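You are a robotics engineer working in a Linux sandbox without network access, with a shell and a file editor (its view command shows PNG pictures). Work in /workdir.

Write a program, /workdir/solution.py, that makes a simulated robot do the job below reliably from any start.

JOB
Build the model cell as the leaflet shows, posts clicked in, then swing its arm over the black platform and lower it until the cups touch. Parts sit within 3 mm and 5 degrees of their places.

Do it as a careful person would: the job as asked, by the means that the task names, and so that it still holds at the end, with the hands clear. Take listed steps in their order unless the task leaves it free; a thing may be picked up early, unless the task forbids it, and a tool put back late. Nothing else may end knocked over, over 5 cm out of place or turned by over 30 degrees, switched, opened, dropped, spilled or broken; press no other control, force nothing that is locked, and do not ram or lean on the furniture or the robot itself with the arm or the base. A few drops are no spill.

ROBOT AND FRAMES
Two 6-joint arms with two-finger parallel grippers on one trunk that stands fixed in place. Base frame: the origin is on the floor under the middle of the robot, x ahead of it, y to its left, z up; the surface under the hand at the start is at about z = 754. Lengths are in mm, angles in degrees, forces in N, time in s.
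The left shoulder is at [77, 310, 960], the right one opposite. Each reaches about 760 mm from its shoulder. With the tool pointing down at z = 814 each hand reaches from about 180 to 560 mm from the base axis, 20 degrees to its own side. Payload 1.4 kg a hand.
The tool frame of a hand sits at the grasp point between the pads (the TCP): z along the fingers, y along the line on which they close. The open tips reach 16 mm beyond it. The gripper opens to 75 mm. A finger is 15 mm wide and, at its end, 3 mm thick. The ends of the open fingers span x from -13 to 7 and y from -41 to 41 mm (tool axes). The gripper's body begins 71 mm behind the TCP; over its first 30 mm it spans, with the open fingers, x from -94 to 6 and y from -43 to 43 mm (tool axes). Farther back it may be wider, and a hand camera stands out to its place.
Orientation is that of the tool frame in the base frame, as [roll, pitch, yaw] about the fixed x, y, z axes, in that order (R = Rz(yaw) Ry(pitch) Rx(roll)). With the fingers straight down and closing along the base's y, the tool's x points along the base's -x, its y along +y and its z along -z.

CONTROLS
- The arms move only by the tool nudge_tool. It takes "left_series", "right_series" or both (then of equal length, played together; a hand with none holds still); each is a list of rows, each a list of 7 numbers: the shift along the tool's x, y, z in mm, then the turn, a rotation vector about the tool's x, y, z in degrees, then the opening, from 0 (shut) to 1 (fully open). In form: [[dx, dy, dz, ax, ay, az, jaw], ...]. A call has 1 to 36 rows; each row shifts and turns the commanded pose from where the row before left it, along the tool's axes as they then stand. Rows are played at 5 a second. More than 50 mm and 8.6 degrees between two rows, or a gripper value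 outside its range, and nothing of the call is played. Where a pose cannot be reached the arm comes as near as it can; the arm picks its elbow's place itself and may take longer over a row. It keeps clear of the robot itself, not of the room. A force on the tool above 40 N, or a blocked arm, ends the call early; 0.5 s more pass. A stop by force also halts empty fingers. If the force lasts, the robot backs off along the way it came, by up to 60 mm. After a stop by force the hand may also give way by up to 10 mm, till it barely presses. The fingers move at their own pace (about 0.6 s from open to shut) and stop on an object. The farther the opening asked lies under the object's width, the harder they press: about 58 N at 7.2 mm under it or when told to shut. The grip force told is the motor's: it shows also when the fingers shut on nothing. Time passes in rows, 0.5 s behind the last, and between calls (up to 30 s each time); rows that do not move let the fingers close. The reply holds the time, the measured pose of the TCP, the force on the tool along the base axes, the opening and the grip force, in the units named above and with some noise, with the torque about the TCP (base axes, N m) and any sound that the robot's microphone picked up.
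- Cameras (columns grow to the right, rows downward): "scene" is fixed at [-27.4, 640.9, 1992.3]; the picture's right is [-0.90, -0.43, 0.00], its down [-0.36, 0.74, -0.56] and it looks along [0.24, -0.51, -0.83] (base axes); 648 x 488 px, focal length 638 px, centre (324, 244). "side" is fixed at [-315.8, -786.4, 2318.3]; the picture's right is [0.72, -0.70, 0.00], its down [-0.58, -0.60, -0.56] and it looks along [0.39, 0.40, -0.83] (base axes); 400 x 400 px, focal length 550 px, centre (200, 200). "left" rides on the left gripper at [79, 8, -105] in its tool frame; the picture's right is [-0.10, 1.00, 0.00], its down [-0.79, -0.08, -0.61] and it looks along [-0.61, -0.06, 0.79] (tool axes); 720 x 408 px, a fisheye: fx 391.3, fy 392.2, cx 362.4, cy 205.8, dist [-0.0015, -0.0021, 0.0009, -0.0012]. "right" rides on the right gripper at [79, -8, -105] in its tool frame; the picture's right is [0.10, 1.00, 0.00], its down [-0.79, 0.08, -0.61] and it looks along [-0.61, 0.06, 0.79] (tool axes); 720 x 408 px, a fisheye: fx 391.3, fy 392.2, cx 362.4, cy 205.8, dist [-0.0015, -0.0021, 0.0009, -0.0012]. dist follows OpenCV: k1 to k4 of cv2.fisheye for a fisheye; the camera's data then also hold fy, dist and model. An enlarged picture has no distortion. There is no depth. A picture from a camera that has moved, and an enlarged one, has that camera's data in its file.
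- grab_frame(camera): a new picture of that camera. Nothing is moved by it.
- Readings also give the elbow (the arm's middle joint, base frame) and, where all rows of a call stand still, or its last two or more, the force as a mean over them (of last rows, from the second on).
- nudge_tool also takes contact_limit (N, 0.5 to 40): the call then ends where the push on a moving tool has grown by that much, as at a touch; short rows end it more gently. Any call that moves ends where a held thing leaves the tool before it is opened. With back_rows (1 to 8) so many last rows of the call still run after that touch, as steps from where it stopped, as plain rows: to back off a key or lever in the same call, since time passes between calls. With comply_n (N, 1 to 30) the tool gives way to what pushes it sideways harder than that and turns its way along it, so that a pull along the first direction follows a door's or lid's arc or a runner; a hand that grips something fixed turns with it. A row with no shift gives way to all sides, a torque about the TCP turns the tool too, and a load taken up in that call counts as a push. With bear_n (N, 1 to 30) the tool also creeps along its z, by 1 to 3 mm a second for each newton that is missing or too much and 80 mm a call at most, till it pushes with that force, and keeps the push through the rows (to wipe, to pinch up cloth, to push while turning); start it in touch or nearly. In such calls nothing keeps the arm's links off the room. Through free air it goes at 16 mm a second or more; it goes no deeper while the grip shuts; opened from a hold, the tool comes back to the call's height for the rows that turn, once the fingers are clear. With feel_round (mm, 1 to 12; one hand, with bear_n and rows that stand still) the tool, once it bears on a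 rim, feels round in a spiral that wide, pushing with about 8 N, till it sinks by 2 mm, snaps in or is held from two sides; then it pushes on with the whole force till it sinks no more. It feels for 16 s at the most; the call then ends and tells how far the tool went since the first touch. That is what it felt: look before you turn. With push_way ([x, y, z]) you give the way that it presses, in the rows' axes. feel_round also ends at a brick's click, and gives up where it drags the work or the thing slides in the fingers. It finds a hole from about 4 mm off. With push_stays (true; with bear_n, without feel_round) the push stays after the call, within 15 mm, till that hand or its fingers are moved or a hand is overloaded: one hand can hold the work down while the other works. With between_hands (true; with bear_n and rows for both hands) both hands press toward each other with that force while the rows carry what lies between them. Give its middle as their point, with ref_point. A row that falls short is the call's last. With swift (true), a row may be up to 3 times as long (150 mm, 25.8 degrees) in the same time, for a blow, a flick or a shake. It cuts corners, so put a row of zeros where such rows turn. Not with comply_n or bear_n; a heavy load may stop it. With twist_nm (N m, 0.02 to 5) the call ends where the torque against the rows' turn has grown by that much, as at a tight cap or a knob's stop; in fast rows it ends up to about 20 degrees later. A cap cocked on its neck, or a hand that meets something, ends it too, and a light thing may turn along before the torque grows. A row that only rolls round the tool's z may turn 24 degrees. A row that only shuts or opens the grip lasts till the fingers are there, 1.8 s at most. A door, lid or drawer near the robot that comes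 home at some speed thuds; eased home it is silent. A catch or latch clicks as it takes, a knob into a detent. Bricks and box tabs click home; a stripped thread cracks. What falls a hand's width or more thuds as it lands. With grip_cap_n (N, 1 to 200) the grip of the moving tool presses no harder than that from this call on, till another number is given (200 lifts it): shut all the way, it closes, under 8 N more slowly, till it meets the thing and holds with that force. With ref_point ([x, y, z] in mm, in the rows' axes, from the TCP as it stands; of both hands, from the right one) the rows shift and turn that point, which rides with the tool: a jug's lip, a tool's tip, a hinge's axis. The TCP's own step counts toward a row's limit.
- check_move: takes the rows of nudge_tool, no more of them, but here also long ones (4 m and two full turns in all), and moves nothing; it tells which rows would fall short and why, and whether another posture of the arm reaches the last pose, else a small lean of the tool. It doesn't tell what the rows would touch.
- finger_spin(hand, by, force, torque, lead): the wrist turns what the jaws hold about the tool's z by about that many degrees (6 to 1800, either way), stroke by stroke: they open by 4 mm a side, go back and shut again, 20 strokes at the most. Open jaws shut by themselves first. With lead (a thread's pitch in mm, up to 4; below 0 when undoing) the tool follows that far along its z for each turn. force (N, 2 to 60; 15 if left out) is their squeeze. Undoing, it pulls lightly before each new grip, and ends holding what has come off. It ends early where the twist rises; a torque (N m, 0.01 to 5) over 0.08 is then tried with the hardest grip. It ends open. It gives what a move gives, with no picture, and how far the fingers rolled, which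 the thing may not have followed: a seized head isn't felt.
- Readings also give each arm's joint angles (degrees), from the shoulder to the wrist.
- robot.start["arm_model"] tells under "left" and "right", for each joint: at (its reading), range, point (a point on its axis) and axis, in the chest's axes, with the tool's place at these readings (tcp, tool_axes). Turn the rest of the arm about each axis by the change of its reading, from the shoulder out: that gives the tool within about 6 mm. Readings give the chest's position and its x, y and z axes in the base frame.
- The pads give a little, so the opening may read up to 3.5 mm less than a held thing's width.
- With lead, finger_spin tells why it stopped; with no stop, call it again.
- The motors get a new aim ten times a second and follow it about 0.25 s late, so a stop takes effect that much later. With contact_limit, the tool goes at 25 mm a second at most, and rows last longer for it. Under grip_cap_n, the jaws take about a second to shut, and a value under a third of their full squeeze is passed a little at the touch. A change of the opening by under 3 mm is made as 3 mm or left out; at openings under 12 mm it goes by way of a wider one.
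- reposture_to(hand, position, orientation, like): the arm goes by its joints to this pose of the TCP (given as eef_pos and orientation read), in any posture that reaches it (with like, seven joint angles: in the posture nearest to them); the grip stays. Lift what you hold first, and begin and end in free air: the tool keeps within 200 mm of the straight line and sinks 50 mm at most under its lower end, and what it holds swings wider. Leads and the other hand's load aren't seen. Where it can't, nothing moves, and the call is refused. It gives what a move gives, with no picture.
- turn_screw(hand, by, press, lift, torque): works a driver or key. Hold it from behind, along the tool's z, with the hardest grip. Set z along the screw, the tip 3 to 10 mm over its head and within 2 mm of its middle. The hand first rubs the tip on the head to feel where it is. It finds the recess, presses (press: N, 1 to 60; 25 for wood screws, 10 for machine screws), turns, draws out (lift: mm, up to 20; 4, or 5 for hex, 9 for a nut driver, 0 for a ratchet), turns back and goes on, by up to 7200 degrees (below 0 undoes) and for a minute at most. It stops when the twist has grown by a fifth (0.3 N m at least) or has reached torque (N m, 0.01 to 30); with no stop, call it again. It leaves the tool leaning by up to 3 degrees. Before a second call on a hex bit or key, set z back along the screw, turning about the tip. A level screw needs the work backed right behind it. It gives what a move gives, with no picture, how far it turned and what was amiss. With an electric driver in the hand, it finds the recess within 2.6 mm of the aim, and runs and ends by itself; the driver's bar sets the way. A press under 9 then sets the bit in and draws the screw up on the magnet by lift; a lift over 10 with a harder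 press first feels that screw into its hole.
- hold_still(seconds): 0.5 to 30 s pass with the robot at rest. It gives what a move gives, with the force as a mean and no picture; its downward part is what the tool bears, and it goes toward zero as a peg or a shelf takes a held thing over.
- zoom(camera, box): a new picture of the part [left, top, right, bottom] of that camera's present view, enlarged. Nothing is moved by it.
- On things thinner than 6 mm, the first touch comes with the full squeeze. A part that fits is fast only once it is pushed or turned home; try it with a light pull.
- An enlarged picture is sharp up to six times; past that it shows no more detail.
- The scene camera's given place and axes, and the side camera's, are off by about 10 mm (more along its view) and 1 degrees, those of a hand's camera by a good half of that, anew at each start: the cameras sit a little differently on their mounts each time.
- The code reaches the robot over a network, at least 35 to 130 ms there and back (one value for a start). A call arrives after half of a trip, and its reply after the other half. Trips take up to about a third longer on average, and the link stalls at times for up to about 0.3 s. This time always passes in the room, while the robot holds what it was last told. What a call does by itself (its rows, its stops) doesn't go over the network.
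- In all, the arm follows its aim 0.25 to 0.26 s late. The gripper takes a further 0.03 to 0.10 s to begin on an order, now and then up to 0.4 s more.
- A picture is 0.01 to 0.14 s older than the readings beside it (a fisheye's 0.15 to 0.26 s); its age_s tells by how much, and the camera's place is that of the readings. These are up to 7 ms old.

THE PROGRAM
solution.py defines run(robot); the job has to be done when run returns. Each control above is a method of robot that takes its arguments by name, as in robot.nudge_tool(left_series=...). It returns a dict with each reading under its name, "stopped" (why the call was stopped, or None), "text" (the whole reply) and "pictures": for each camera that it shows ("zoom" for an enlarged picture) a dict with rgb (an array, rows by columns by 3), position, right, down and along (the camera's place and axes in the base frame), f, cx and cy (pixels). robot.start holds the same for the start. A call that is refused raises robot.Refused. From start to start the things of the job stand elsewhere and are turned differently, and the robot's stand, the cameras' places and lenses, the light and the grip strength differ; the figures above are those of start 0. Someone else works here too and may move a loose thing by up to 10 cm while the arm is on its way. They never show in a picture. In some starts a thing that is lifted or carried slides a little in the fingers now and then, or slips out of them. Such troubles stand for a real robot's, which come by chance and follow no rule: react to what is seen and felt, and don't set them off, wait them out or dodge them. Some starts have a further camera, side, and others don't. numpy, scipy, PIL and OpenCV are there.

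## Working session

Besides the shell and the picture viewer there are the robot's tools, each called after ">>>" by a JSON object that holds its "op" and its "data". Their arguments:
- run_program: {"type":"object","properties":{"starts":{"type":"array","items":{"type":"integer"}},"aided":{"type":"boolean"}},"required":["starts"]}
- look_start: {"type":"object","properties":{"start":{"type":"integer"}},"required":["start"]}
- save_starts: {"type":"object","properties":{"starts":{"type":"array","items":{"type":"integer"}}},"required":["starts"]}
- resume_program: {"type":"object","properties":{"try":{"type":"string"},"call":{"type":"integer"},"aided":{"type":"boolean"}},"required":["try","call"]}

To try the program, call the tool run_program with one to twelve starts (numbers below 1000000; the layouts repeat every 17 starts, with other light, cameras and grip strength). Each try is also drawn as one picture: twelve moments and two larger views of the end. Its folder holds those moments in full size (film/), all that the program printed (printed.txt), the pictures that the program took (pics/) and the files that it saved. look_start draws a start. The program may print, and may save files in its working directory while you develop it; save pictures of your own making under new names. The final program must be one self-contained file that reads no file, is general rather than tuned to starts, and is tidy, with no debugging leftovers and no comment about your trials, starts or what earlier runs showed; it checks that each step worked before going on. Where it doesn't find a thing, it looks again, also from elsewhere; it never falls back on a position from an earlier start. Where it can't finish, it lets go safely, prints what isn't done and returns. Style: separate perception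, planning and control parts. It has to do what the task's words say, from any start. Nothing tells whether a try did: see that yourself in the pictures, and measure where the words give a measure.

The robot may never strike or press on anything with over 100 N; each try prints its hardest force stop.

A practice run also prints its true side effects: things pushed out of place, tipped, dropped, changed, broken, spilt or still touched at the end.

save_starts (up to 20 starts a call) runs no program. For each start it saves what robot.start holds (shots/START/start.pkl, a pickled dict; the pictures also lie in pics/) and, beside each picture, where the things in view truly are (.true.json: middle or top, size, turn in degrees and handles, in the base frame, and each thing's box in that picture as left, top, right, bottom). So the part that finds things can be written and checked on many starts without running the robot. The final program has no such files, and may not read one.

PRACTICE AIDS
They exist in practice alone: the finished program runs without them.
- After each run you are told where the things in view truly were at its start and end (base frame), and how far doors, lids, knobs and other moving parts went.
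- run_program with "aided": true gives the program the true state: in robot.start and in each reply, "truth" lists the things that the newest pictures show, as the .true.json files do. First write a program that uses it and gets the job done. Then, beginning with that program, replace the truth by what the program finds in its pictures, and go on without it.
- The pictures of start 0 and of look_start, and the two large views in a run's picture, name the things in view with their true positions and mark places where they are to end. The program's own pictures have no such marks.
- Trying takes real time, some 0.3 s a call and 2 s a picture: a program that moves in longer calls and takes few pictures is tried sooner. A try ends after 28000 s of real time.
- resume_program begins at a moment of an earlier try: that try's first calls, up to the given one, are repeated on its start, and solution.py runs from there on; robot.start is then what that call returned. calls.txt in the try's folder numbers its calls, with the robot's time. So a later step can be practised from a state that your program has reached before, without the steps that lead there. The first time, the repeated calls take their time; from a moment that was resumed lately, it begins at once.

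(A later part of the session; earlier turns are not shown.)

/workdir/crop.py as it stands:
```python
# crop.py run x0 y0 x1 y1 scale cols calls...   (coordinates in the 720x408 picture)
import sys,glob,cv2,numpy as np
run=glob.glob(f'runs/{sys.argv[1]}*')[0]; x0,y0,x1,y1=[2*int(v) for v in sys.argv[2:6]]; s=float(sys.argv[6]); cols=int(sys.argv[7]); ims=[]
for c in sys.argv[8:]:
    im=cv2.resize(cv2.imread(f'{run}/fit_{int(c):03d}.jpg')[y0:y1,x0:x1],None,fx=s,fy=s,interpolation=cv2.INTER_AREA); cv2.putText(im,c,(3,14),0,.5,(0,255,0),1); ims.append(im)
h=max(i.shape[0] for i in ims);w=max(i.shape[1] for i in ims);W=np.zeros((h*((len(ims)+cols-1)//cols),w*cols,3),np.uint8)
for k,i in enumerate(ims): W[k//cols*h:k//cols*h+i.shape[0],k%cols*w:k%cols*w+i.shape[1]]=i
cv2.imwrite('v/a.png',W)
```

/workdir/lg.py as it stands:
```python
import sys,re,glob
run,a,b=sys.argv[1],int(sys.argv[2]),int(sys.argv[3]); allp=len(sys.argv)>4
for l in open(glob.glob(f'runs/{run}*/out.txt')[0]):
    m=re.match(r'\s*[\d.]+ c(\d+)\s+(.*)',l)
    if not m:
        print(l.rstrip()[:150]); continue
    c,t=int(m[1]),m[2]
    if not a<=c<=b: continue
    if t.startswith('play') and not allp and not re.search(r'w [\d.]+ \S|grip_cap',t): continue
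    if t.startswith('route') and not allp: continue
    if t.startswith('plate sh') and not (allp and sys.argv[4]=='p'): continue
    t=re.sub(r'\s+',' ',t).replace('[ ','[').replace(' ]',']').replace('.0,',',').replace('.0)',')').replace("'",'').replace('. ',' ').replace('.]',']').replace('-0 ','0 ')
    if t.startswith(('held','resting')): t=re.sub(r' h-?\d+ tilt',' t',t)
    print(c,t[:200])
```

>>> {"op": "run_program", "data": {"starts": [1,3,4,5], "aided": true}}

```text
start 1: the program ran to its end; ended at 670 s after 380 calls; force stops 0; side effects: cell cheese on the floor; picture: runs/027_start1/film.png
truly, at the start (base frame, mm): model platform middle [378.0, -370.0, 749.0], turned -37.0 degrees; model cheese middle [349.0, 251.0, 755.0], turned -124.0 degrees; model cheese middle [564.0, 147.0, 755.0], turned 50.0 degrees; model cheese middle [575.0, 295.0, 755.0], turned -65.0 degrees; magazine post middle [490.0, 268.0, 808.0], turned -90.0 degrees; magazine post middle [490.0, 220.0, 808.0], turned -90.0 degrees; magazine post middle [490.0, 172.0, 808.0], turned -90.0 degrees; model arm middle [458.0, -96.0, 907.0], turned to 35.0 degrees (shut -6.0, open 40.0); model arm turret middle [446.0, -65.0, 803.0], turned to 70.0 degrees (shut -25.0, open 85.0); model cell leaflet middle [649.0, -191.0, 873.0], turned -84.0 degrees
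truly, at the end (base frame, mm): model platform middle [378.0, -370.0, 749.0], turned -37.0 degrees; model cheese middle [369.0, 44.0, 769.0], turned -19.0 degrees; model cheese middle [370.0, 45.0, 799.0], turned 42.0 degrees; model cheese middle [-271.0, 515.0, 26.0], turned -57.0 degrees; magazine post middle [490.0, 268.0, 808.0], turned -90.0 degrees; magazine post middle [454.0, 174.0, 746.0], turned -161.0 degrees; magazine post middle [375.0, -15.0, 760.0], turned 147.0 degrees
truly, parts that move: model arm turns from -6 (shut) to 40 (open) degrees: 35 at the start, 35 to 35 on the way, 35 at the end; model arm turret turns from -25 (shut) to 85 (open) degrees: 70 at the start, 70 to 70 on the way, 70 at the end
c133 a post does not stand in its hole
c187 a post does not stand in its hole
c336 no cheese is to be seen
CRASH RuntimeError('dev cap')

start 3: the program ran to its end; ended at 487 s after 259 calls; force stops 0; side effects: none; picture: runs/027_start3/film.png
truly, at the start (base frame, mm): model platform middle [274.0, -458.0, 749.0], turned -31.0 degrees; model cheese middle [416.0, 76.0, 755.0], turned -7.0 degrees; model cheese middle [538.0, 290.0, 755.0], turned 45.0 degrees; model cheese middle [376.0, 315.0, 755.0], turned -64.0 degrees; magazine post middle [490.0, 168.0, 808.0], turned -90.0 degrees; magazine post middle [490.0, 120.0, 808.0], turned -90.0 degrees; magazine post middle [490.0, 72.0, 808.0], turned -90.0 degrees; model arm middle [458.0, -196.0, 907.0], turned to 35.0 degrees (shut -6.0, open 40.0); model arm turret middle [446.0, -165.0, 803.0], turned to 70.0 degrees (shut -25.0, open 85.0); model cell leaflet middle [667.0, -174.0, 873.0], turned -98.0 degrees
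truly, at the end (base frame, mm): model platform middle [353.0, -293.0, 763.0], turned 52.0 degrees; model cheese middle [370.0, -55.0, 769.0], turned -82.0 degrees; model cheese middle [370.0, -54.0, 829.0], turned -15.0 degrees; model cheese middle [370.0, -55.0, 799.0], turned -34.0 degrees; magazine post middle [353.0, -84.0, 809.0], turned -31.0 degrees; magazine post middle [353.0, -26.0, 809.0], turned -75.0 degrees; magazine post middle [403.0, -55.0, 809.0], turned -104.0 degrees; model arm middle [400.0, -234.0, 884.0], turned to -0.1 degrees (shut -6.0, open 40.0); model arm turret middle [454.0, -172.0, 803.0], turned to 0.8 degrees (shut -25.0, open 85.0)
truly, parts that move: model arm turns from -6 (shut) to 40 (open) degrees: 35 at the start, -0.1 to 35.7 on the way, -0.1 at the end; model arm turret turns from -25 (shut) to 85 (open) degrees: 70 at the start, 0.5 to 70.7 on the way, 0.8 at the end
c101 the post is not in the hand
The cell is built and its arm is lowered.

start 4: the program ran to its end; ended at 776 s after 380 calls; force stops 0; side effects: none; picture: runs/027_start4/film.png
truly, at the start (base frame, mm): model platform middle [358.0, -491.0, 749.0], turned 65.0 degrees; model cheese middle [566.0, 206.0, 755.0], turned -169.0 degrees; model cheese middle [349.0, 243.0, 755.0], turned -12.0 degrees; model cheese middle [226.0, 109.0, 755.0], turned 41.0 degrees; magazine post middle [440.0, 168.0, 808.0], turned -90.0 degrees; magazine post middle [440.0, 120.0, 808.0], turned -90.0 degrees; magazine post middle [440.0, 72.0, 808.0], turned -90.0 degrees; model arm middle [408.0, -196.0, 907.0], turned to 35.0 degrees (shut -6.0, open 40.0); model arm turret middle [396.0, -165.0, 803.0], turned to 70.0 degrees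 (shut -25.0, open 85.0); model cell leaflet middle [582.0, -279.0, 873.0], turned -92.0 degrees
truly, at the end (base frame, mm): model platform middle [358.0, -491.0, 749.0], turned 65.0 degrees; model cheese middle [320.0, -55.0, 829.0], turned 170.0 degrees; model cheese middle [320.0, -56.0, 799.0], turned -20.0 degrees; model cheese middle [321.0, -57.0, 769.0], turned -162.0 degrees; magazine post middle [442.0, 178.0, 808.0], turned -90.0 degrees; magazine post middle [430.0, 134.0, 759.0], turned -168.0 degrees; magazine post middle [353.0, -55.0, 809.0], turned -78.0 degrees; model arm middle [408.0, -196.0, 907.0], turned to 35.0 degrees (shut -6.0, open 40.0); model arm turret middle [396.0, -165.0, 803.0], turned to 70.0 degrees (shut -25.0, open 85.0); model cell leaflet middle [582.0, -279.0, 873.0], turned -92.0 degrees
truly, parts that move: model arm turns from -6 (shut) to 40 (open) degrees: 35 at the start, 35 to 35 on the way, 35 at the end; model arm turret turns from -25 (shut) to 85 (open) degrees: 70 at the start, 70 to 70 on the way, 70 at the end
c133 a post does not stand in its hole
c185 a post has missed its hole
CRASH RuntimeError('dev cap')

start 5: the program ran to its end; ended at 696 s after 380 calls; force stops 0; side effects: cell cheese on the floor; picture: runs/027_start5/film.png
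truly, at the start (base frame, mm): model platform middle [319.0, -399.0, 749.0], turned -114.0 degrees; model cheese middle [280.0, 400.0, 755.0], turned -147.0 degrees; model cheese middle [597.0, 340.0, 755.0], turned -113.0 degrees; model cheese middle [240.0, 107.0, 755.0], turned 49.0 degrees; magazine post middle [490.0, 268.0, 808.0], turned -90.0 degrees; magazine post middle [490.0, 220.0, 808.0], turned -90.0 degrees; magazine post middle [490.0, 172.0, 808.0], turned -90.0 degrees; model arm middle [458.0, -96.0, 907.0], turned to 35.0 degrees (shut -6.0, open 40.0); model arm turret middle [446.0, -65.0, 803.0], turned to 70.0 degrees (shut -25.0, open 85.0)
truly, at the end (base frame, mm): model platform middle [319.0, -399.0, 749.0], turned -114.0 degrees; model cheese middle [370.0, 46.0, 799.0], turned -40.0 degrees; model cheese middle [370.0, 45.0, 769.0], turned -143.0 degrees; magazine post middle [490.0, 268.0, 808.0], turned -90.0 degrees; magazine post middle [490.0, 220.0, 808.0], turned -90.0 degrees; magazine post middle [410.0, 340.0, 746.0], turned -96.0 degrees; model arm middle [458.0, -96.0, 907.0], turned to 35.0 degrees (shut -6.0, open 40.0)
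truly, parts that move: model arm turns from -6 (shut) to 40 (open) degrees: 35 at the start, 35 to 35 on the way, 35 at the end; model arm turret turns from -25 (shut) to 85 (open) degrees: 70 at the start, 70 to 70 on the way, 70 at the end
c137 a post does not stand in its hole
c257 no cheese is to be seen
c334 no cheese is to be seen
CRASH RuntimeError('dev cap')
```

```bash
cd /workdir; python3 lg.py 027_start1 84 136 a | cut -c1-165
```

```text
84 play l 9 p[-84.8 168.2 162.6] h-78 l5 err [0.1 0.4 -0] r0.3 F [-1 0 0] w 74.9
85 route 2 clear 52..66 q [49 15 105 50 107 50] t0.0
86 play l 14 p[-154 117.9 143.3] h2 l20 err [-0.2 0.3 -2.5] r0.3 F [0 0 0] w 74.9
87 resting cheese [-74.9 119.4 15.6] t [0 0] d [0 0 0 0.4 0.3 0.2] *1.00/134 TRUE [-75 119 15] -19.0
87 resting cheese [-74.5 119.6 44.6] t [0 0] d [0 0 0 0.5 -0.3 -0.2] *1.00/44 TRUE [-75 119 45] 35.0
87 resting cheese [-75.3 119.4 74.8] t [0 0] d [0 0 0 0.6 0 -0.4] *0.98/181 TRUE [-75 119 75] -96.0
87 stock [(po, 44, 343), (po, 48, 299), (po, 44, 251), (pl, -68, -293)] t0.0
87 plan post [44 251 0] (291, left, 10, -75) t2.2
87 route 2 clear 65..68 q [17 45 50 83 84 -57] t0.0
88 play l 13 p[40.4 262.2 191.6] h-75 l10 err [-0.4 -0.3 0.7] r0.3 F [0 0 0] w 31.7
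89 resting post [45.2 247.3 0.7] t [0 -0] d [0 0 0 1.2 -3.3 0.7] *1.00/111 1.00/97 TRUE [45 247 0] -90.0
89 stock [(po, 44, 343), (po, 48, 299), (po, 45, 247), (pl, -68, -293)] t0.0
90 play l 4 p[43.4 257 156.9] h-75 l10 err [0.5 0.9 3.2] r0.4 F [0 -1 1] w 31.7
91 resting post [45.4 247.5 1.1] t [0 -0] d [0 0 0 0.1 0.1 0.4] *0.85/94 TRUE [45 247 0] -90.0
92 play l 6 p[44.1 253.3 114.1] h-75 l10 err [0.1 0.6 1.8] r0.3 F [-1 0 0] w 31.7
93 play l 3 p[43.5 253.2 112] h-75 l10 err [-0.3 1.1 1.5] r0.3 F [-1 0 -0] w 31.7
94 play l 0 p[43.7 253.1 111.1] h-75 l10 err [-0.1 1 0.6] r0.4 F [0 0 1] w 10.9
95 play l 5 p[42.1 253.5 144.9] h-75 l10 err [-1.7 0.5 -6] r0.8 F [1 0 -0] w 10.9
96 held post [42.7 249.2 35.1] t [0.5 -0.6] d [0.4 0.2 0 -0.3 0.7 -0.3] *0.94/104 TRUE [43 247 34] -90.0
96 route 3 clear 25..13 q [36 43 64 80 82 -113] t0.2
97 play l 14 p[-20.7 123.2 140.4] h-150 l10 err [0.1 0.2 -0.1] r0.5 F [0 1 0] w 10.9
98 held post [-25.7 119 29.7] t [0.1 0.5] d [-0.1 0.3 0 -0.9 -0.5 -0.5] *0.90/93 TRUE [-26 120 29] -165.0
99 play l 4 p[-34.5 123.6 123] h-150 l10 err [-1.1 0.9 -4.6] r0.5 F [1 -1 0] w 10.9
100 play l 3 p[-33.3 122.2 127.5] h-150 l10 err [-1 0.4 -4.7] r0.3 F [0 1 -2] w 10.9
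101 held post [-40.1 116.9 16.3] t [0.7 0.9] d [-1 0.5 0 -1.3 -2 -0.4] *0.76/74 TRUE [-39 119 16] -165.0
102 play l 12 p[-35.5 122.4 113.1] h-150 l10 err [-1.4 0.1 -1] r0.6 F [1 0 0] w 10.9
103 held post [-50.5 114.8 -2.1] t [2.9 1.3] d [-0.9 2.3 0 -7.8 -3.3 -3.9] *0.80/74 0.74/75 TRUE [-42 119 2] -165.0
104 play l 12 p[-35.1 122.9 120.8] h-150 l7 err [-1.6 -0.5 2.5] r0.5 F [0 -1 3] w 10.9
105 held post [-45.4 116.1 5.2] t [0.3 0.5] d [0.2 -0.3 0 0.6 0.3 0] *0.79/63 TRUE [-40 120 9] -165.0
106 play l 3 p[-36.9 122.1 120.2] h-150 l8 err [8.1 -2.5 19.6] r3.1 F [0 0 9] w 10.9
107 play l 2 p[-37.7 122.5 119.9] h-150 l7 err [12.1 -3.7 29.5] r5.0 F [1 1 13] w 10.9
108 play l 2 p[-37.7 122.9 119.5] h-150 l7 err [17.2 -5.1 39.2] r6.4 F [0 1 14] w 10.9
109 play l 2 p[-37.7 122.9 119.3] h-150 l8 err [22.4 -7 48.7] r7.8 F [-1 0 18] w 10.9
110 play l 2 p[-37.9 123.1 118.9] h-150 l8 err [27.6 -8.8 57.8] r9.4 F [-2 1 22] w 10.9
111 play l 2 p[-39.6 124.4 117.2] h-150 l8 err [31.5 -9.7 65.5] r10.6 F [-1 1 25] w 10.9
112 play l 2 p[-40.5 125 112.9] h-150 l8 err [36.5 -11.6 71.9] r11.7 F [-2 2 27] w 10.9
113 play l 11 p[-36.9 121.5 120.8] h-150 l7 err [-0.8 -0.5 7.6] r1.1 F [1 0 2] w 10.9
114 held post [-38.5 118.4 3.8] t [-4.4 -1.5] d [2.7 -3.8 0.1 5.7 4 -1.2] 0.77/66 *0.75/67 TRUE [-39 119 9] -164.0
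115 play l 0 p[-36.8 121.2 113.7] h-150 l7 err [-0.9 -1 0.7] r0.5 F [-1 2 -0] w 18.9
116 play l 0 p[-36.9 121.8 112.1] h-150 l7 err [-1 -0.5 -0.8] r0.1 F [0 -1 0] w 32.0
117 play l 3 p[-38.1 122.5 147.9] h-150 l8 err [-1.3 0.7 -4.1] r0.4 F [1 -1 -0] w 32.0
117 plan post [-42 120 0] (264, left, 0, -150) t2.3
117 route 2 clear 21..35 q [42 34 74 74 92 -107] t0.0
118 play l 3 p[-42.5 119.5 161.3] h-150 l0 err [-0.7 -0.5 -2.6] r0.4 F [1 0 -0] w 0.0
119 resting post [-39.9 119.1 -0] t [0 0] d [0 0 0 1.9 -0.9 -0] *0.59/36 TRUE [-43 119 9] -164.0
120 play l 2 p[-42.1 119.6 149.7] h-150 l0 err [-0.4 -0.4 0.7] r0.5 F [1 0 -0] w 0.0
122 play l 8 p[-34.4 117.8 142.4] h-150 l-2 err [6.8 -2.8 12.1] r2.8 F [0 -1 4] w 0.0
124 play l 8 p[-40.8 120.4 142.1] h-150 l0 err [4.6 -2 12.2] r2.1 F [-1 0 5] w 0.0
126 play l 2 p[-40.5 117.4 141.9] h-150 l0 err [12.3 -4 20.8] r4.6 F [0 -1 8] w 0.0
127 play l 2 p[-40.9 114.8 141.4] h-151 l1 err [18 -7.8 30.7] r6.5 F [-2 1 10] w 0.0
128 play l 2 p[-40.4 107.3 140.4] h-151 l2 err [24.7 -16.7 39.8] r9.3 F [-1 -1 13] w 0.0
129 play l 2 p[-44.8 81.8 132.3] h-152 l6 err [26.6 -43.7 41.5] r13.7 F [-1 -4 12] w 0.0
130 play l 7 p[-34.3 112.7 142.4] h-151 l-2 err [7.3 -6.9 9.4] r3.3 F [0 -1 4] w 0.0
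131 play l 4 p[-35.2 113.6 164.5] h-151 l-2 err [-1 0.9 -2.9] r0.2 F [3 -4 1] w 0.0
131 plan post [-42 120 0] (264, left, 0, -150) t1.6
131 route 2 clear 32..32 q [42 34 74 74 92 -107] t0.0
132 play l 2 p[-42.2 120.3 165.4] h-150 l0 err [-0.4 0.3 1.4] r0.5 F [-1 0 0] w 0.0
133 resting post False t [0 -0] d [0 0 0 0.3 -2.3 0] 0.18/10 TRUE [-69 61 -48] 148.0
133 TROUBLE Trouble a post does not stand in its hole
133 route 2 clear 52..57 q [37 28 84 68 89 -40] t0.0
134 play l 13 p[-85.9 168.3 159.6] h-78 l5 err [-1 0.4 -2.9] r0.4 F [1 -2 -0] w 0.0
135 route 2 clear 57..55 q [41 28 84 68 95 44] t0.0
136 play l 14 p[-124.1 119.8 162.3] h2 l5 err [-0.2 1.2 -0.4] r0.1 F [0 0 0] w 0.0
```

```bash
cd /workdir; python3 lg.py 027_start4 84 135 | grep -v stock | cut -c1-165; python3 lg.py 027_start5 84 137 | grep -v stock | cut -c1-165;  python3 crop.py 027_start1 300 20 420 200 1.3 4 98 101 103 105
```

```text
84 held cheese [-73.5 120.5 86.3] t [-0.1 0.2] d [0 0 0 0.2 -0.2 -0.1] *0.60/84 TRUE [-73 121 86] 161.0
86 held cheese [-73.7 120.8 74.8] t [-0.2 0.2] d [0 0 0 0.1 -0.1 -0.1] 0.58/80 *0.56/78 TRUE [-74 121 75] 161.0
88 held cheese [-73.2 120.1 74.7] t [0 0.1] d [0 0 0 0.1 -0.1 -0] 0.56/78 *0.54/75 TRUE [-73 120 75] 161.0
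90 held cheese [-73.5 120.4 74.8] t [0 -0] d [0 0 0 0 0 0] *0.55/77 0.55/77 TRUE [-74 121 75] 161.0
92 held cheese [-74.7 120.2 74.9] t [0 -0] d [0 0 0 -0.1 0.1 0.1] 0.56/78 *0.55/77 TRUE [-75 120 75] 161.0
96 resting cheese [-74.8 120.7 75.1] t [0 -0] d [0 0 0 0 0.5 0.1] *0.97/89 TRUE [-75 120 75] 161.0
101 resting cheese [-73.5 119.5 15.5] t [0 0] d [0 0 0 0.9 0 -0] *0.91/107 TRUE [-74 120 15] 161.0
101 resting cheese [-73.5 119.7 44.6] t [0 0] d [0 0 0 0.9 -1.1 -0.5] *1.00/33 TRUE [-74 120 45] -27.0
101 resting cheese [-74.4 120.5 74.8] t [0 0] d [0 0 0 0.4 -0.1 -0.3] *0.97/176 TRUE [-75 120 75] 161.0
101 plan post [47 251 0] (259, left, 10, -75) t2.3
104 resting post [45.6 247.2 0.7] t [0 -0] d [0 0 0 -1.3 -3.6 0.7] *1.00/87 0.90/87 TRUE [45 247 0] -90.0
106 resting post [45.4 247.5 1.3] t [0 -0] d [0 0 0 -0.2 0.4 0.7] *0.88/80 TRUE [45 247 0] -90.0
111 held post [44.6 249.4 36.2] t [0.8 -0.2] d [0.3 0.4 0 -0.4 0.6 0.7] *0.89/98 TRUE [45 248 34] -90.0
113 held post [-22.3 122.6 29.1] t [0.1 0.3] d [0 0.1 0 -0.5 -0.4 -0.5] *0.93/98 TRUE [-23 123 28] -165.0
116 held post [-41.9 117.3 11.7] t [0.4 0.7] d [-0.6 0.2 0 -5 -3.1 -5.5] *0.84/78 0.77/79 TRUE [-37 120 16] -165.0
118 held post [-39.2 118.8 5.2] t [-1.5 -0.9] d [1.4 -1.5 0 3 2.4 0.3] *0.94/58 TRUE [-38 119 10] -165.0
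127 held post [-38.8 118.2 4.9] t [-1.4 0.2] d [-0.3 -0.1 0 0 -0.7 -0.2] *0.75/75 TRUE [-37 120 10] -165.0
130 plan post [-42 120 0] (197, right, 10, 150) t1.9
133 resting post False t [0 -0] d [0 0 0 0 0.8 0] 0.41/20 TRUE [-42 119 9] -165.0
133 TROUBLE Trouble a post does not stand in its hole
84 resting post [45.2 247 0.5] t [0 -0] d [0 0 0 2.1 -0.7 0.5] *0.98/109 0.98/109 TRUE [45 247 0] -90.0
86 resting post [45.4 247.2 1.2] t [0 -0] d [0 0 0 0.2 0.3 0.7] *1.00/111 TRUE [45 247 0] -90.0
91 held post [45.6 248.1 39.7] t [0.3 -0.1] d [0 0.4 0 -0.7 0.4 -0.3] *0.91/101 TRUE [46 247 38] -90.0
93 held post [-26.5 120.3 27.2] t [0.3 -0.1] d [0.1 -0.1 0 -0.1 0 -0.7] *0.68/63 TRUE [-26 120 27] -165.0
95 held post [-45 116.5 13.4] t [3.6 1.5] d [-1.4 3.4 0 -6.4 -3.1 -0.8] *0.73/64 TRUE [-39 120 14] -165.0
97 held post [-38 120.2 4.9] t [-3.3 -1.4] d [2 -4 0 5.3 2.6 -3.6] *0.65/55 0.61/41 TRUE [-40 120 9] -165.0
99 held post [-38.7 118.6 4.4] t [-1.4 0.2] d [-0.4 -0.1 0 0 -0.7 -0.5] *0.62/60 TRUE [-38 120 10] -165.0
108 held post [-37 117.2 4.1] t [-2.2 0.6] d [0.1 -0.1 0 0 0 -0.4] *0.60/56 TRUE [-37 119 10] -165.0
111 plan post [-42 120 0] (187, left, 0, -150) t1.8
113 resting post [-39.7 118.9 -0] t [0 0] d [0 0 0 2.1 -1.1 -0] *0.67/32 TRUE [-43 118 9] -165.0
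125 play l 6 p[-44.9 120.8 117.5] h-150 l0 err [-2 0.3 -3.5] r0.3 F [1 -1 -0] w 0.0 heard: thud
126 plan post [-42 120 0] (187, left, 0, -150) t2.2
128 resting post [-43.4 119.6 -0] t [0 0] d [0 0 0 -1.6 -0.4 -0] *0.56/22 TRUE [45 295 0] -90.0
135 plan post [-42 120 0] (187, left, 0, -150) t3.2
137 resting post False t [0 0] d [0 0 0 -1.6 -0.4 0] 0.54/21 TRUE [45 295 0] -90.0
137 TROUBLE Trouble a post does not stand in its hole
```

View /workdir/v/a.png

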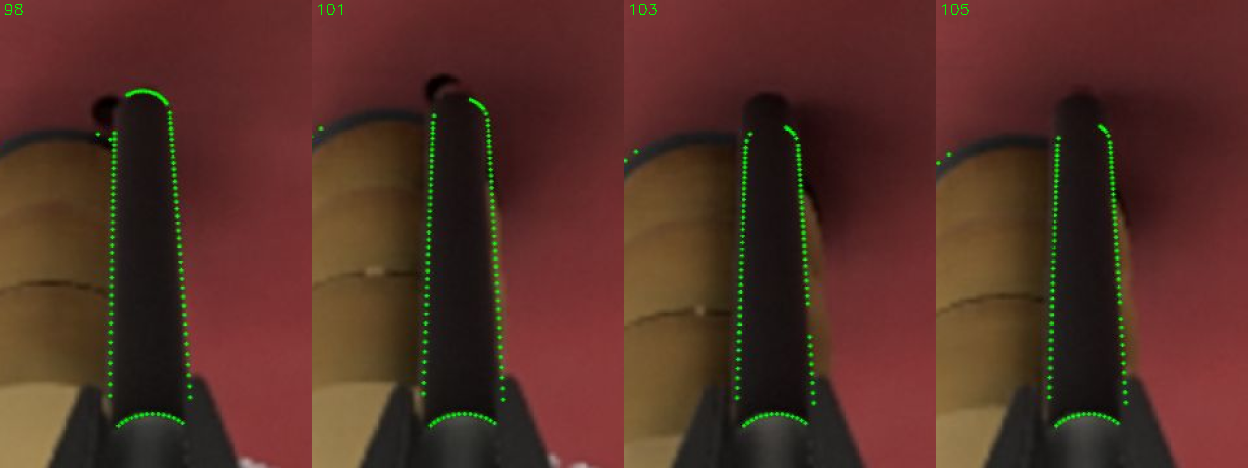

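```bash
cd /workdir; python3 lg.py 027_start5 138 235 | grep -v "plate None" | uniq -f1 | cut -c1-170 | head -48; echo; python3 lg.py 027_start3 96 260 | grep -v "stock\|plate None" | cut -c1-150
```

```text
141 resting cheese [-94.1 118.6 15.1] t [0 0] d [0 0 0 -20.3 -1.5 -0.2] *0.96/79 TRUE [-94 119 15] 172.0
141 resting cheese False t [0 0] d [0 0 0 0.4 -0.5 0] 1.00/6 0.05/3 TRUE [-94 119 15] 172.0
141 resting cheese False t [0 0] d [0 0 0 1.2 -1 0] 0.05/8 0.02/4 TRUE [-94 119 15] 172.0
141 stock [(po, 43, 348), (po, 43, 296), (pl, -125, -320), (ch, -94, 119), (ch, -177, 120), (ly, -78, 422)] t3.8
144 stock [(po, 43, 348), (po, 43, 296), (pl, -125, -320), (ch, -94, 119), (ch, -177, 120), (ly, -78, 422)] t0.2
144 plan cheese [-94 119 15] (355, right, 0, 30) t4.7
146 resting cheese [-95.1 118.4 15.4] t [0 0] d [0 0 0 -0.9 -0.2 0.2] *0.93/127 0.92/126 0.37/51 TRUE [-94 119 15] 172.0
146 stock [(po, 43, 348), (po, 43, 296), (pl, -125, -320), (ch, -95, 118), (ch, -177, 120), (ly, -78, 422)] t0.1
148 resting cheese [-95 118.5 15.1] t [0 0] d [0 0 0 0.1 0.1 -0.2] *0.94/132 TRUE [-94 119 15] 172.0
153 held cheese [-94.8 118.2 59.1] t [0.2 0.5] d [0 0 0 0.4 0.2 0.2] *0.79/111 TRUE [-95 118 59] 172.0
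155 held cheese [-71.9 118.6 39.8] t [0.1 0.1] d [0 0 0 0 0 0] *0.76/106 TRUE [-72 118 40] -143.0
157 held cheese [-73.3 119 24.9] t [0.2 0.1] d [0 0 0 0 -0.1 0.1] *0.71/99 TRUE [-73 119 25] -143.0
159 held cheese [-74.2 120.8 15] t [0 -0.1] d [0 0 0 0 0 -0] *0.76/107 TRUE [-74 121 15] -143.0
161 held cheese [-75.4 119.3 15.2] t [0.3 0.2] d [0 0 0 0 -0.1 0.1] *0.76/107 TRUE [-75 120 15] -143.0
165 resting cheese [-75.4 119.3 15.3] t [0 0] d [0 0 0 0 0.1 0.3] *0.99/140 TRUE [-75 120 15] -143.0
165 plan cheese [-177 120 1] (331, right, 10, 75) t3.5
167 resting cheese [-177.9 121.2 7.4] t [-16.1 2.5] d [-2.5 -16.3 0 -1.1 1.5 6.4] *0.89/119 0.55/77 0.52/72 TRUE [-178 121 8] -41.0
167 stock [(po, 43, 348), (po, 43, 296), (pl, -125, -320), (ch, -178, 121), (ly, -78, 422)] t0.1
169 resting cheese [-178 120.9 7.8] t [-16.1 2.5] d [0 0 0 -0.1 -0.3 0.4] *0.92/129 TRUE [-178 121 8] -41.0
177 held cheese [-177.8 118.6 53.4] t [-16.2 2] d [0 -0.4 0 -0.3 -1.6 -0.2] *0.81/113 TRUE [-178 119 53] -41.0
179 held cheese [-77.4 121.7 70.4] t [-0.2 -0.1] d [0 -0.3 0 -0.1 -0.4 0.2] *0.61/85 TRUE [-77 122 70] -40.0
181 held cheese [-75.6 122.5 56.5] t [-0.6 -0.3] d [0 -0.3 0 0 0 0] 0.63/88 *0.60/84 TRUE [-76 123 56] -40.0
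183 held cheese [-74.8 120.7 46.2] t [-0.3 0] d [0 -0.3 0 0 0.5 -0.3] *0.65/91 TRUE [-75 121 46] -40.0
187 resting cheese [-75.3 120.2 45.3] t [0 0] d [0 0 0 -0.5 -0.4 0.3] *0.94/88 TRUE [-75 121 45] -40.0
189 stock [(po, 43, 348), (po, 43, 296), (pl, -125, -320), (ly, -78, 422)] t0.1
192 stock [(po, 43, 348), (po, 43, 296), (pl, -125, -320), (ly, -78, 422)] t0.2
194 stock [(po, 43, 348), (po, 43, 296), (pl, -125, -320), (ly, -78, 422)] t0.1

96 held post [-28.6 119 28.9] t [0.4 -0] d [0 -0.2 0 0.1 -0.1 -0.6] *0.75/74 TRUE [-28 119 30] -105.0
99 held post [-96.8 93.7 22.2] t [26.4 12.3] d [-13.3 27.1 0 -57.1 -27.8 6.7] *0.89/85 0.49/47 TRUE [-39 121 16] -105.0
101 held post False t [7.7 3.9] d [0 0 0 0 0 -0] 0.17/1 0.00/0 TRUE [-30 124 6] -103.0
101 TROUBLE Trouble the post is not in the hand
104 held post [86.7 285.6 50.2] t [-21.6 -18.9] d [20 -23.1 -0.7 45.1 38.4 23.1] *0.88/98 0.47/45 TRUE [66 267 46] -86.0
106 held post [46.5 249.1 18.6] t [-1.9 -1.4] d [1.2 -1.9 0 3.4 2.2 0.2] *0.80/89 TRUE [45 248 22] -89.0
108 held post [43.8 246.8 2.2] t [1.6 0.7] d [-1.4 1.8 0 -3 -2.2 0.6] *0.90/100 TRUE [47 248 5] -89.0
116 resting cheese [-74.5 120.3 15.3] t [0 -0] d [0 0 0 0 0 -0] *1.00/92 TRUE [-75 120 15] -82.0
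116 resting cheese [-75.4 119.3 44.5] t [0 0] d [0 0 0 -0.2 0.1 -0.2] *1.00/39 TRUE [-75 119 45] -34.0
116 resting cheese [-74.7 121 74.6] t [0 -0] d [0 0 0 0.1 0 -0.1] *0.97/176 TRUE [-75 121 75] -15.0
119 plan post [45 247 1] (274, left, -10, -135) t1.7
121 resting post [44.3 247 0.4] t [0 -0] d [0 0 0 -0.4 0.1 -0.6] *0.97/107 0.96/106 0.85/61 TRUE [45 247 0] -89.0
123 resting post [44.7 247.3 1.3] t [0 -0] d [0 0 0 0.4 0.3 0.9] *0.97/109 TRUE [45 247 0] -89.0
128 held post [42.7 248.5 34.8] t [0.6 -0.9] d [0.6 -0.4 0 1.3 1.6 -0.8] *0.87/97 TRUE [43 248 34] -89.0
130 held post [-27.2 118.6 30.2] t [0.5 -0.2] d [0.2 -0.1 0 -0.1 0 -0.7] *0.80/79 TRUE [-27 119 30] -104.0
133 held post [-39.7 122.2 12.7] t [0.6 -0.5] d [-0.2 -0.3 0 0.4 -0.6 -0.5] *0.64/61 TRUE [-39 122 13] -104.0
135 held post [-39.1 117.7 8.7] t [-0.3 1] d [-0.6 0.3 0 -0.6 -1.1 -0.2] 0.48/48 *0.44/42 TRUE [-39 120 10] -104.0
137 held post [-39.3 117.8 8.5] t [-0.5 0.9] d [-0.2 -0.1 0 0 -0.1 -0.2] 0.45/44 *0.43/41 TRUE [-39 120 9] -104.0
139 held post [-46.8 117.5 1.7] t [2.5 0.8] d [-0.8 2.3 0 -4.4 -1.2 -0.7] *0.43/39 TRUE [-42 120 3] -104.0
142 play l 3 p[-40.2 120.3 108] h-150 l-9 err [27 -12.6 54.5] r9.8 F [-2 2 13] w 11.1 heard: snap
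146 plan post [43 294 0] (313, left, 10, -75) t2.5
148 resting post [45.1 295.1 0.4] t [0 -0] d [0 0 0 2.5 1 0.4] *0.98/101 0.97/71 0.70/7 TRUE [45 295 0] -90.0
150 resting post [45.3 295.3 0.7] t [0 -0] d [0 0 0 0.2 0.3 0.3] *0.95/76 TRUE [45 295 0] -90.0
155 held post [43.8 296.9 36.3] t [0.7 0.1] d [-0.7 0.1 0 0 -1.3 1] *0.92/85 TRUE [45 296 34] -90.0
157 held post [-102.2 163.6 27.2] t [0.2 0] d [0 0 0 0.1 -0.1 -0.2] *0.92/97 TRUE [-101 163 26] -75.0
160 held post [-91.3 149.9 17.1] t [0 0.3] d [-0.2 -0.2 0 0.3 -0.5 -0.2] *0.91/86 TRUE [-91 150 16] -75.0
162 held post [-90 148.2 10.7] t [-0.4 0.2] d [0 0 0 0.1 0 -0.1] *0.91/86 TRUE [-90 148 9] -75.0
164 held post [-91.1 147.1 3.2] t [-0.3 0.6] d [-0.8 -0.4 0 0.7 -1.5 0] *0.90/81 TRUE [-91 148 2] -75.0
171 play l 2 p[-98.2 154.9 104.8] h-60 l8 err [28.5 -33.5 73.7] r12.5 F [-1 0 27] w 10.9 heard: snap
175 plan post [43 342 0] (314, left, 10, -15) t1.9
177 resting post [44.8 342.7 -0.1] t [0 0] d [0 0 0 2.2 0.6 -0.1] *1.00/111 1.00/111 0.45/34 TRUE [45 343 0] -90.0
179 resting post [44.7 342.9 0] t [0 0] d [0 0 0 0 0.2 0.1] *1.00/112 TRUE [45 343 0] -90.0
187 held post [41.3 343.8 39.2] t [0.7 -0.2] d [-0.1 -0.4 0 0.7 -0.1 0.8] *0.96/108 TRUE [43 344 38] -90.0
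189 held post [-103.1 73.8 30.3] t [0.3 -0] d [0.3 0 0 0.4 0.7 -0.5] *0.78/82 TRUE [-103 74 30] -30.0
192 held post [-91.3 91.4 15] t [-2.2 -2.4] d [1.9 -2.9 0 5.6 3.7 -0.4] 0.80/73 *0.78/71 TRUE [-96 88 15] -30.0
194 held post [-85.6 94.8 1.6] t [-1.7 -0.9] d [0.1 -0.3 0 0.6 0.3 -0] *0.85/41 0.80/40 TRUE [-90 92 2] -30.0
198 play l 2 p[-94.2 89.9 107] h45 l8 err [13.9 -28.1 59.2] r9.7 F [1 -1 18] w 10.9 heard: snap
202 plan platform [-173 -278 -5] (348, right, 10, -120) t0.2
205 resting platform [-173.3 -281.9 -5] t [0 -0] d [0 0 -1.5 0.2 -4 -0] *1.00/261 1.00/261 TRUE [-171 -283 -5] -31.0
207 resting platform [-173.9 -282.8 -4.9] t [0 -0] d [0 0 -0.2 -0.7 -0.8 0.1] *1.00/225 TRUE [-171 -283 -5] -31.0
211 held platform [-176.5 -280.4 41.8] t [0.7 -0.3] d [-0.1 0.4 -0.5 0.1 0.1 -0] *0.99/165 TRUE [-174 -281 42] -32.0
213 held platform [-93.9 -118.3 39.9] t [0.2 0.3] d [0 0.1 0 0 0 0.1] *0.99/166 TRUE [-94 -118 41] 52.0
215 held platform [-91.9 -118.5 24.8] t [0 0.4] d [-0.1 0.1 0 0 0 0] *0.99/165 TRUE [-92 -118 26] 52.0
217 held platform [-91.7 -118.6 8.2] t [-0.1 -0.1] d [0 0 0 0 0 -0] *0.86/143 TRUE [-92 -118 9] 52.0
222 resting platform [-92.4 -118.1 8.3] t [0 0] d [0 0 0.3 -0.3 0.2 -0.7] 0.79/179 *0.79/178 TRUE [-92 -118 9] 52.0
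222 handhold [0 35.19] (383, right, array([92., 0., 160]), p[92.3 -3 162.7] h155 l34, np.float64(-0.71), array([0 , 35.19])) t5.5
224 model [69.9 35.05] guesses 1 [70.04 35.19] t0.0
228 setting [58.28 35.11]
229 setting [46.58 34.96]
230 setting [34.36 34.89]
231 setting [22.23 35]
232 setting [10.03 35.07]
233 setting [3.08 35.37]
234 setting [1.53 35.3]
235 setting [0.26 35.18]
241 model [0.97 35.99] guesses 1 [0.26 35.18] t0.0
241 handhold [0 0.5] (398, right, array([92., 0., 160]), p[93.8 0 163.6] h180 l30, np.float64(0), array([0 , 0.5])) t4.6
243 model [0.86 35.8] guesses 1 [0.97 35.99] t0.0
246 setting [0.31 24.35]
247 setting [0.18 12.15]
248 setting [-0.14 4.04]
249 setting [-0.02 1.47]
250 setting [-0.15 0.77]
258 model [0.49 0.19] guesses 1 [-0.15 0.77] t0.0
259 end
```

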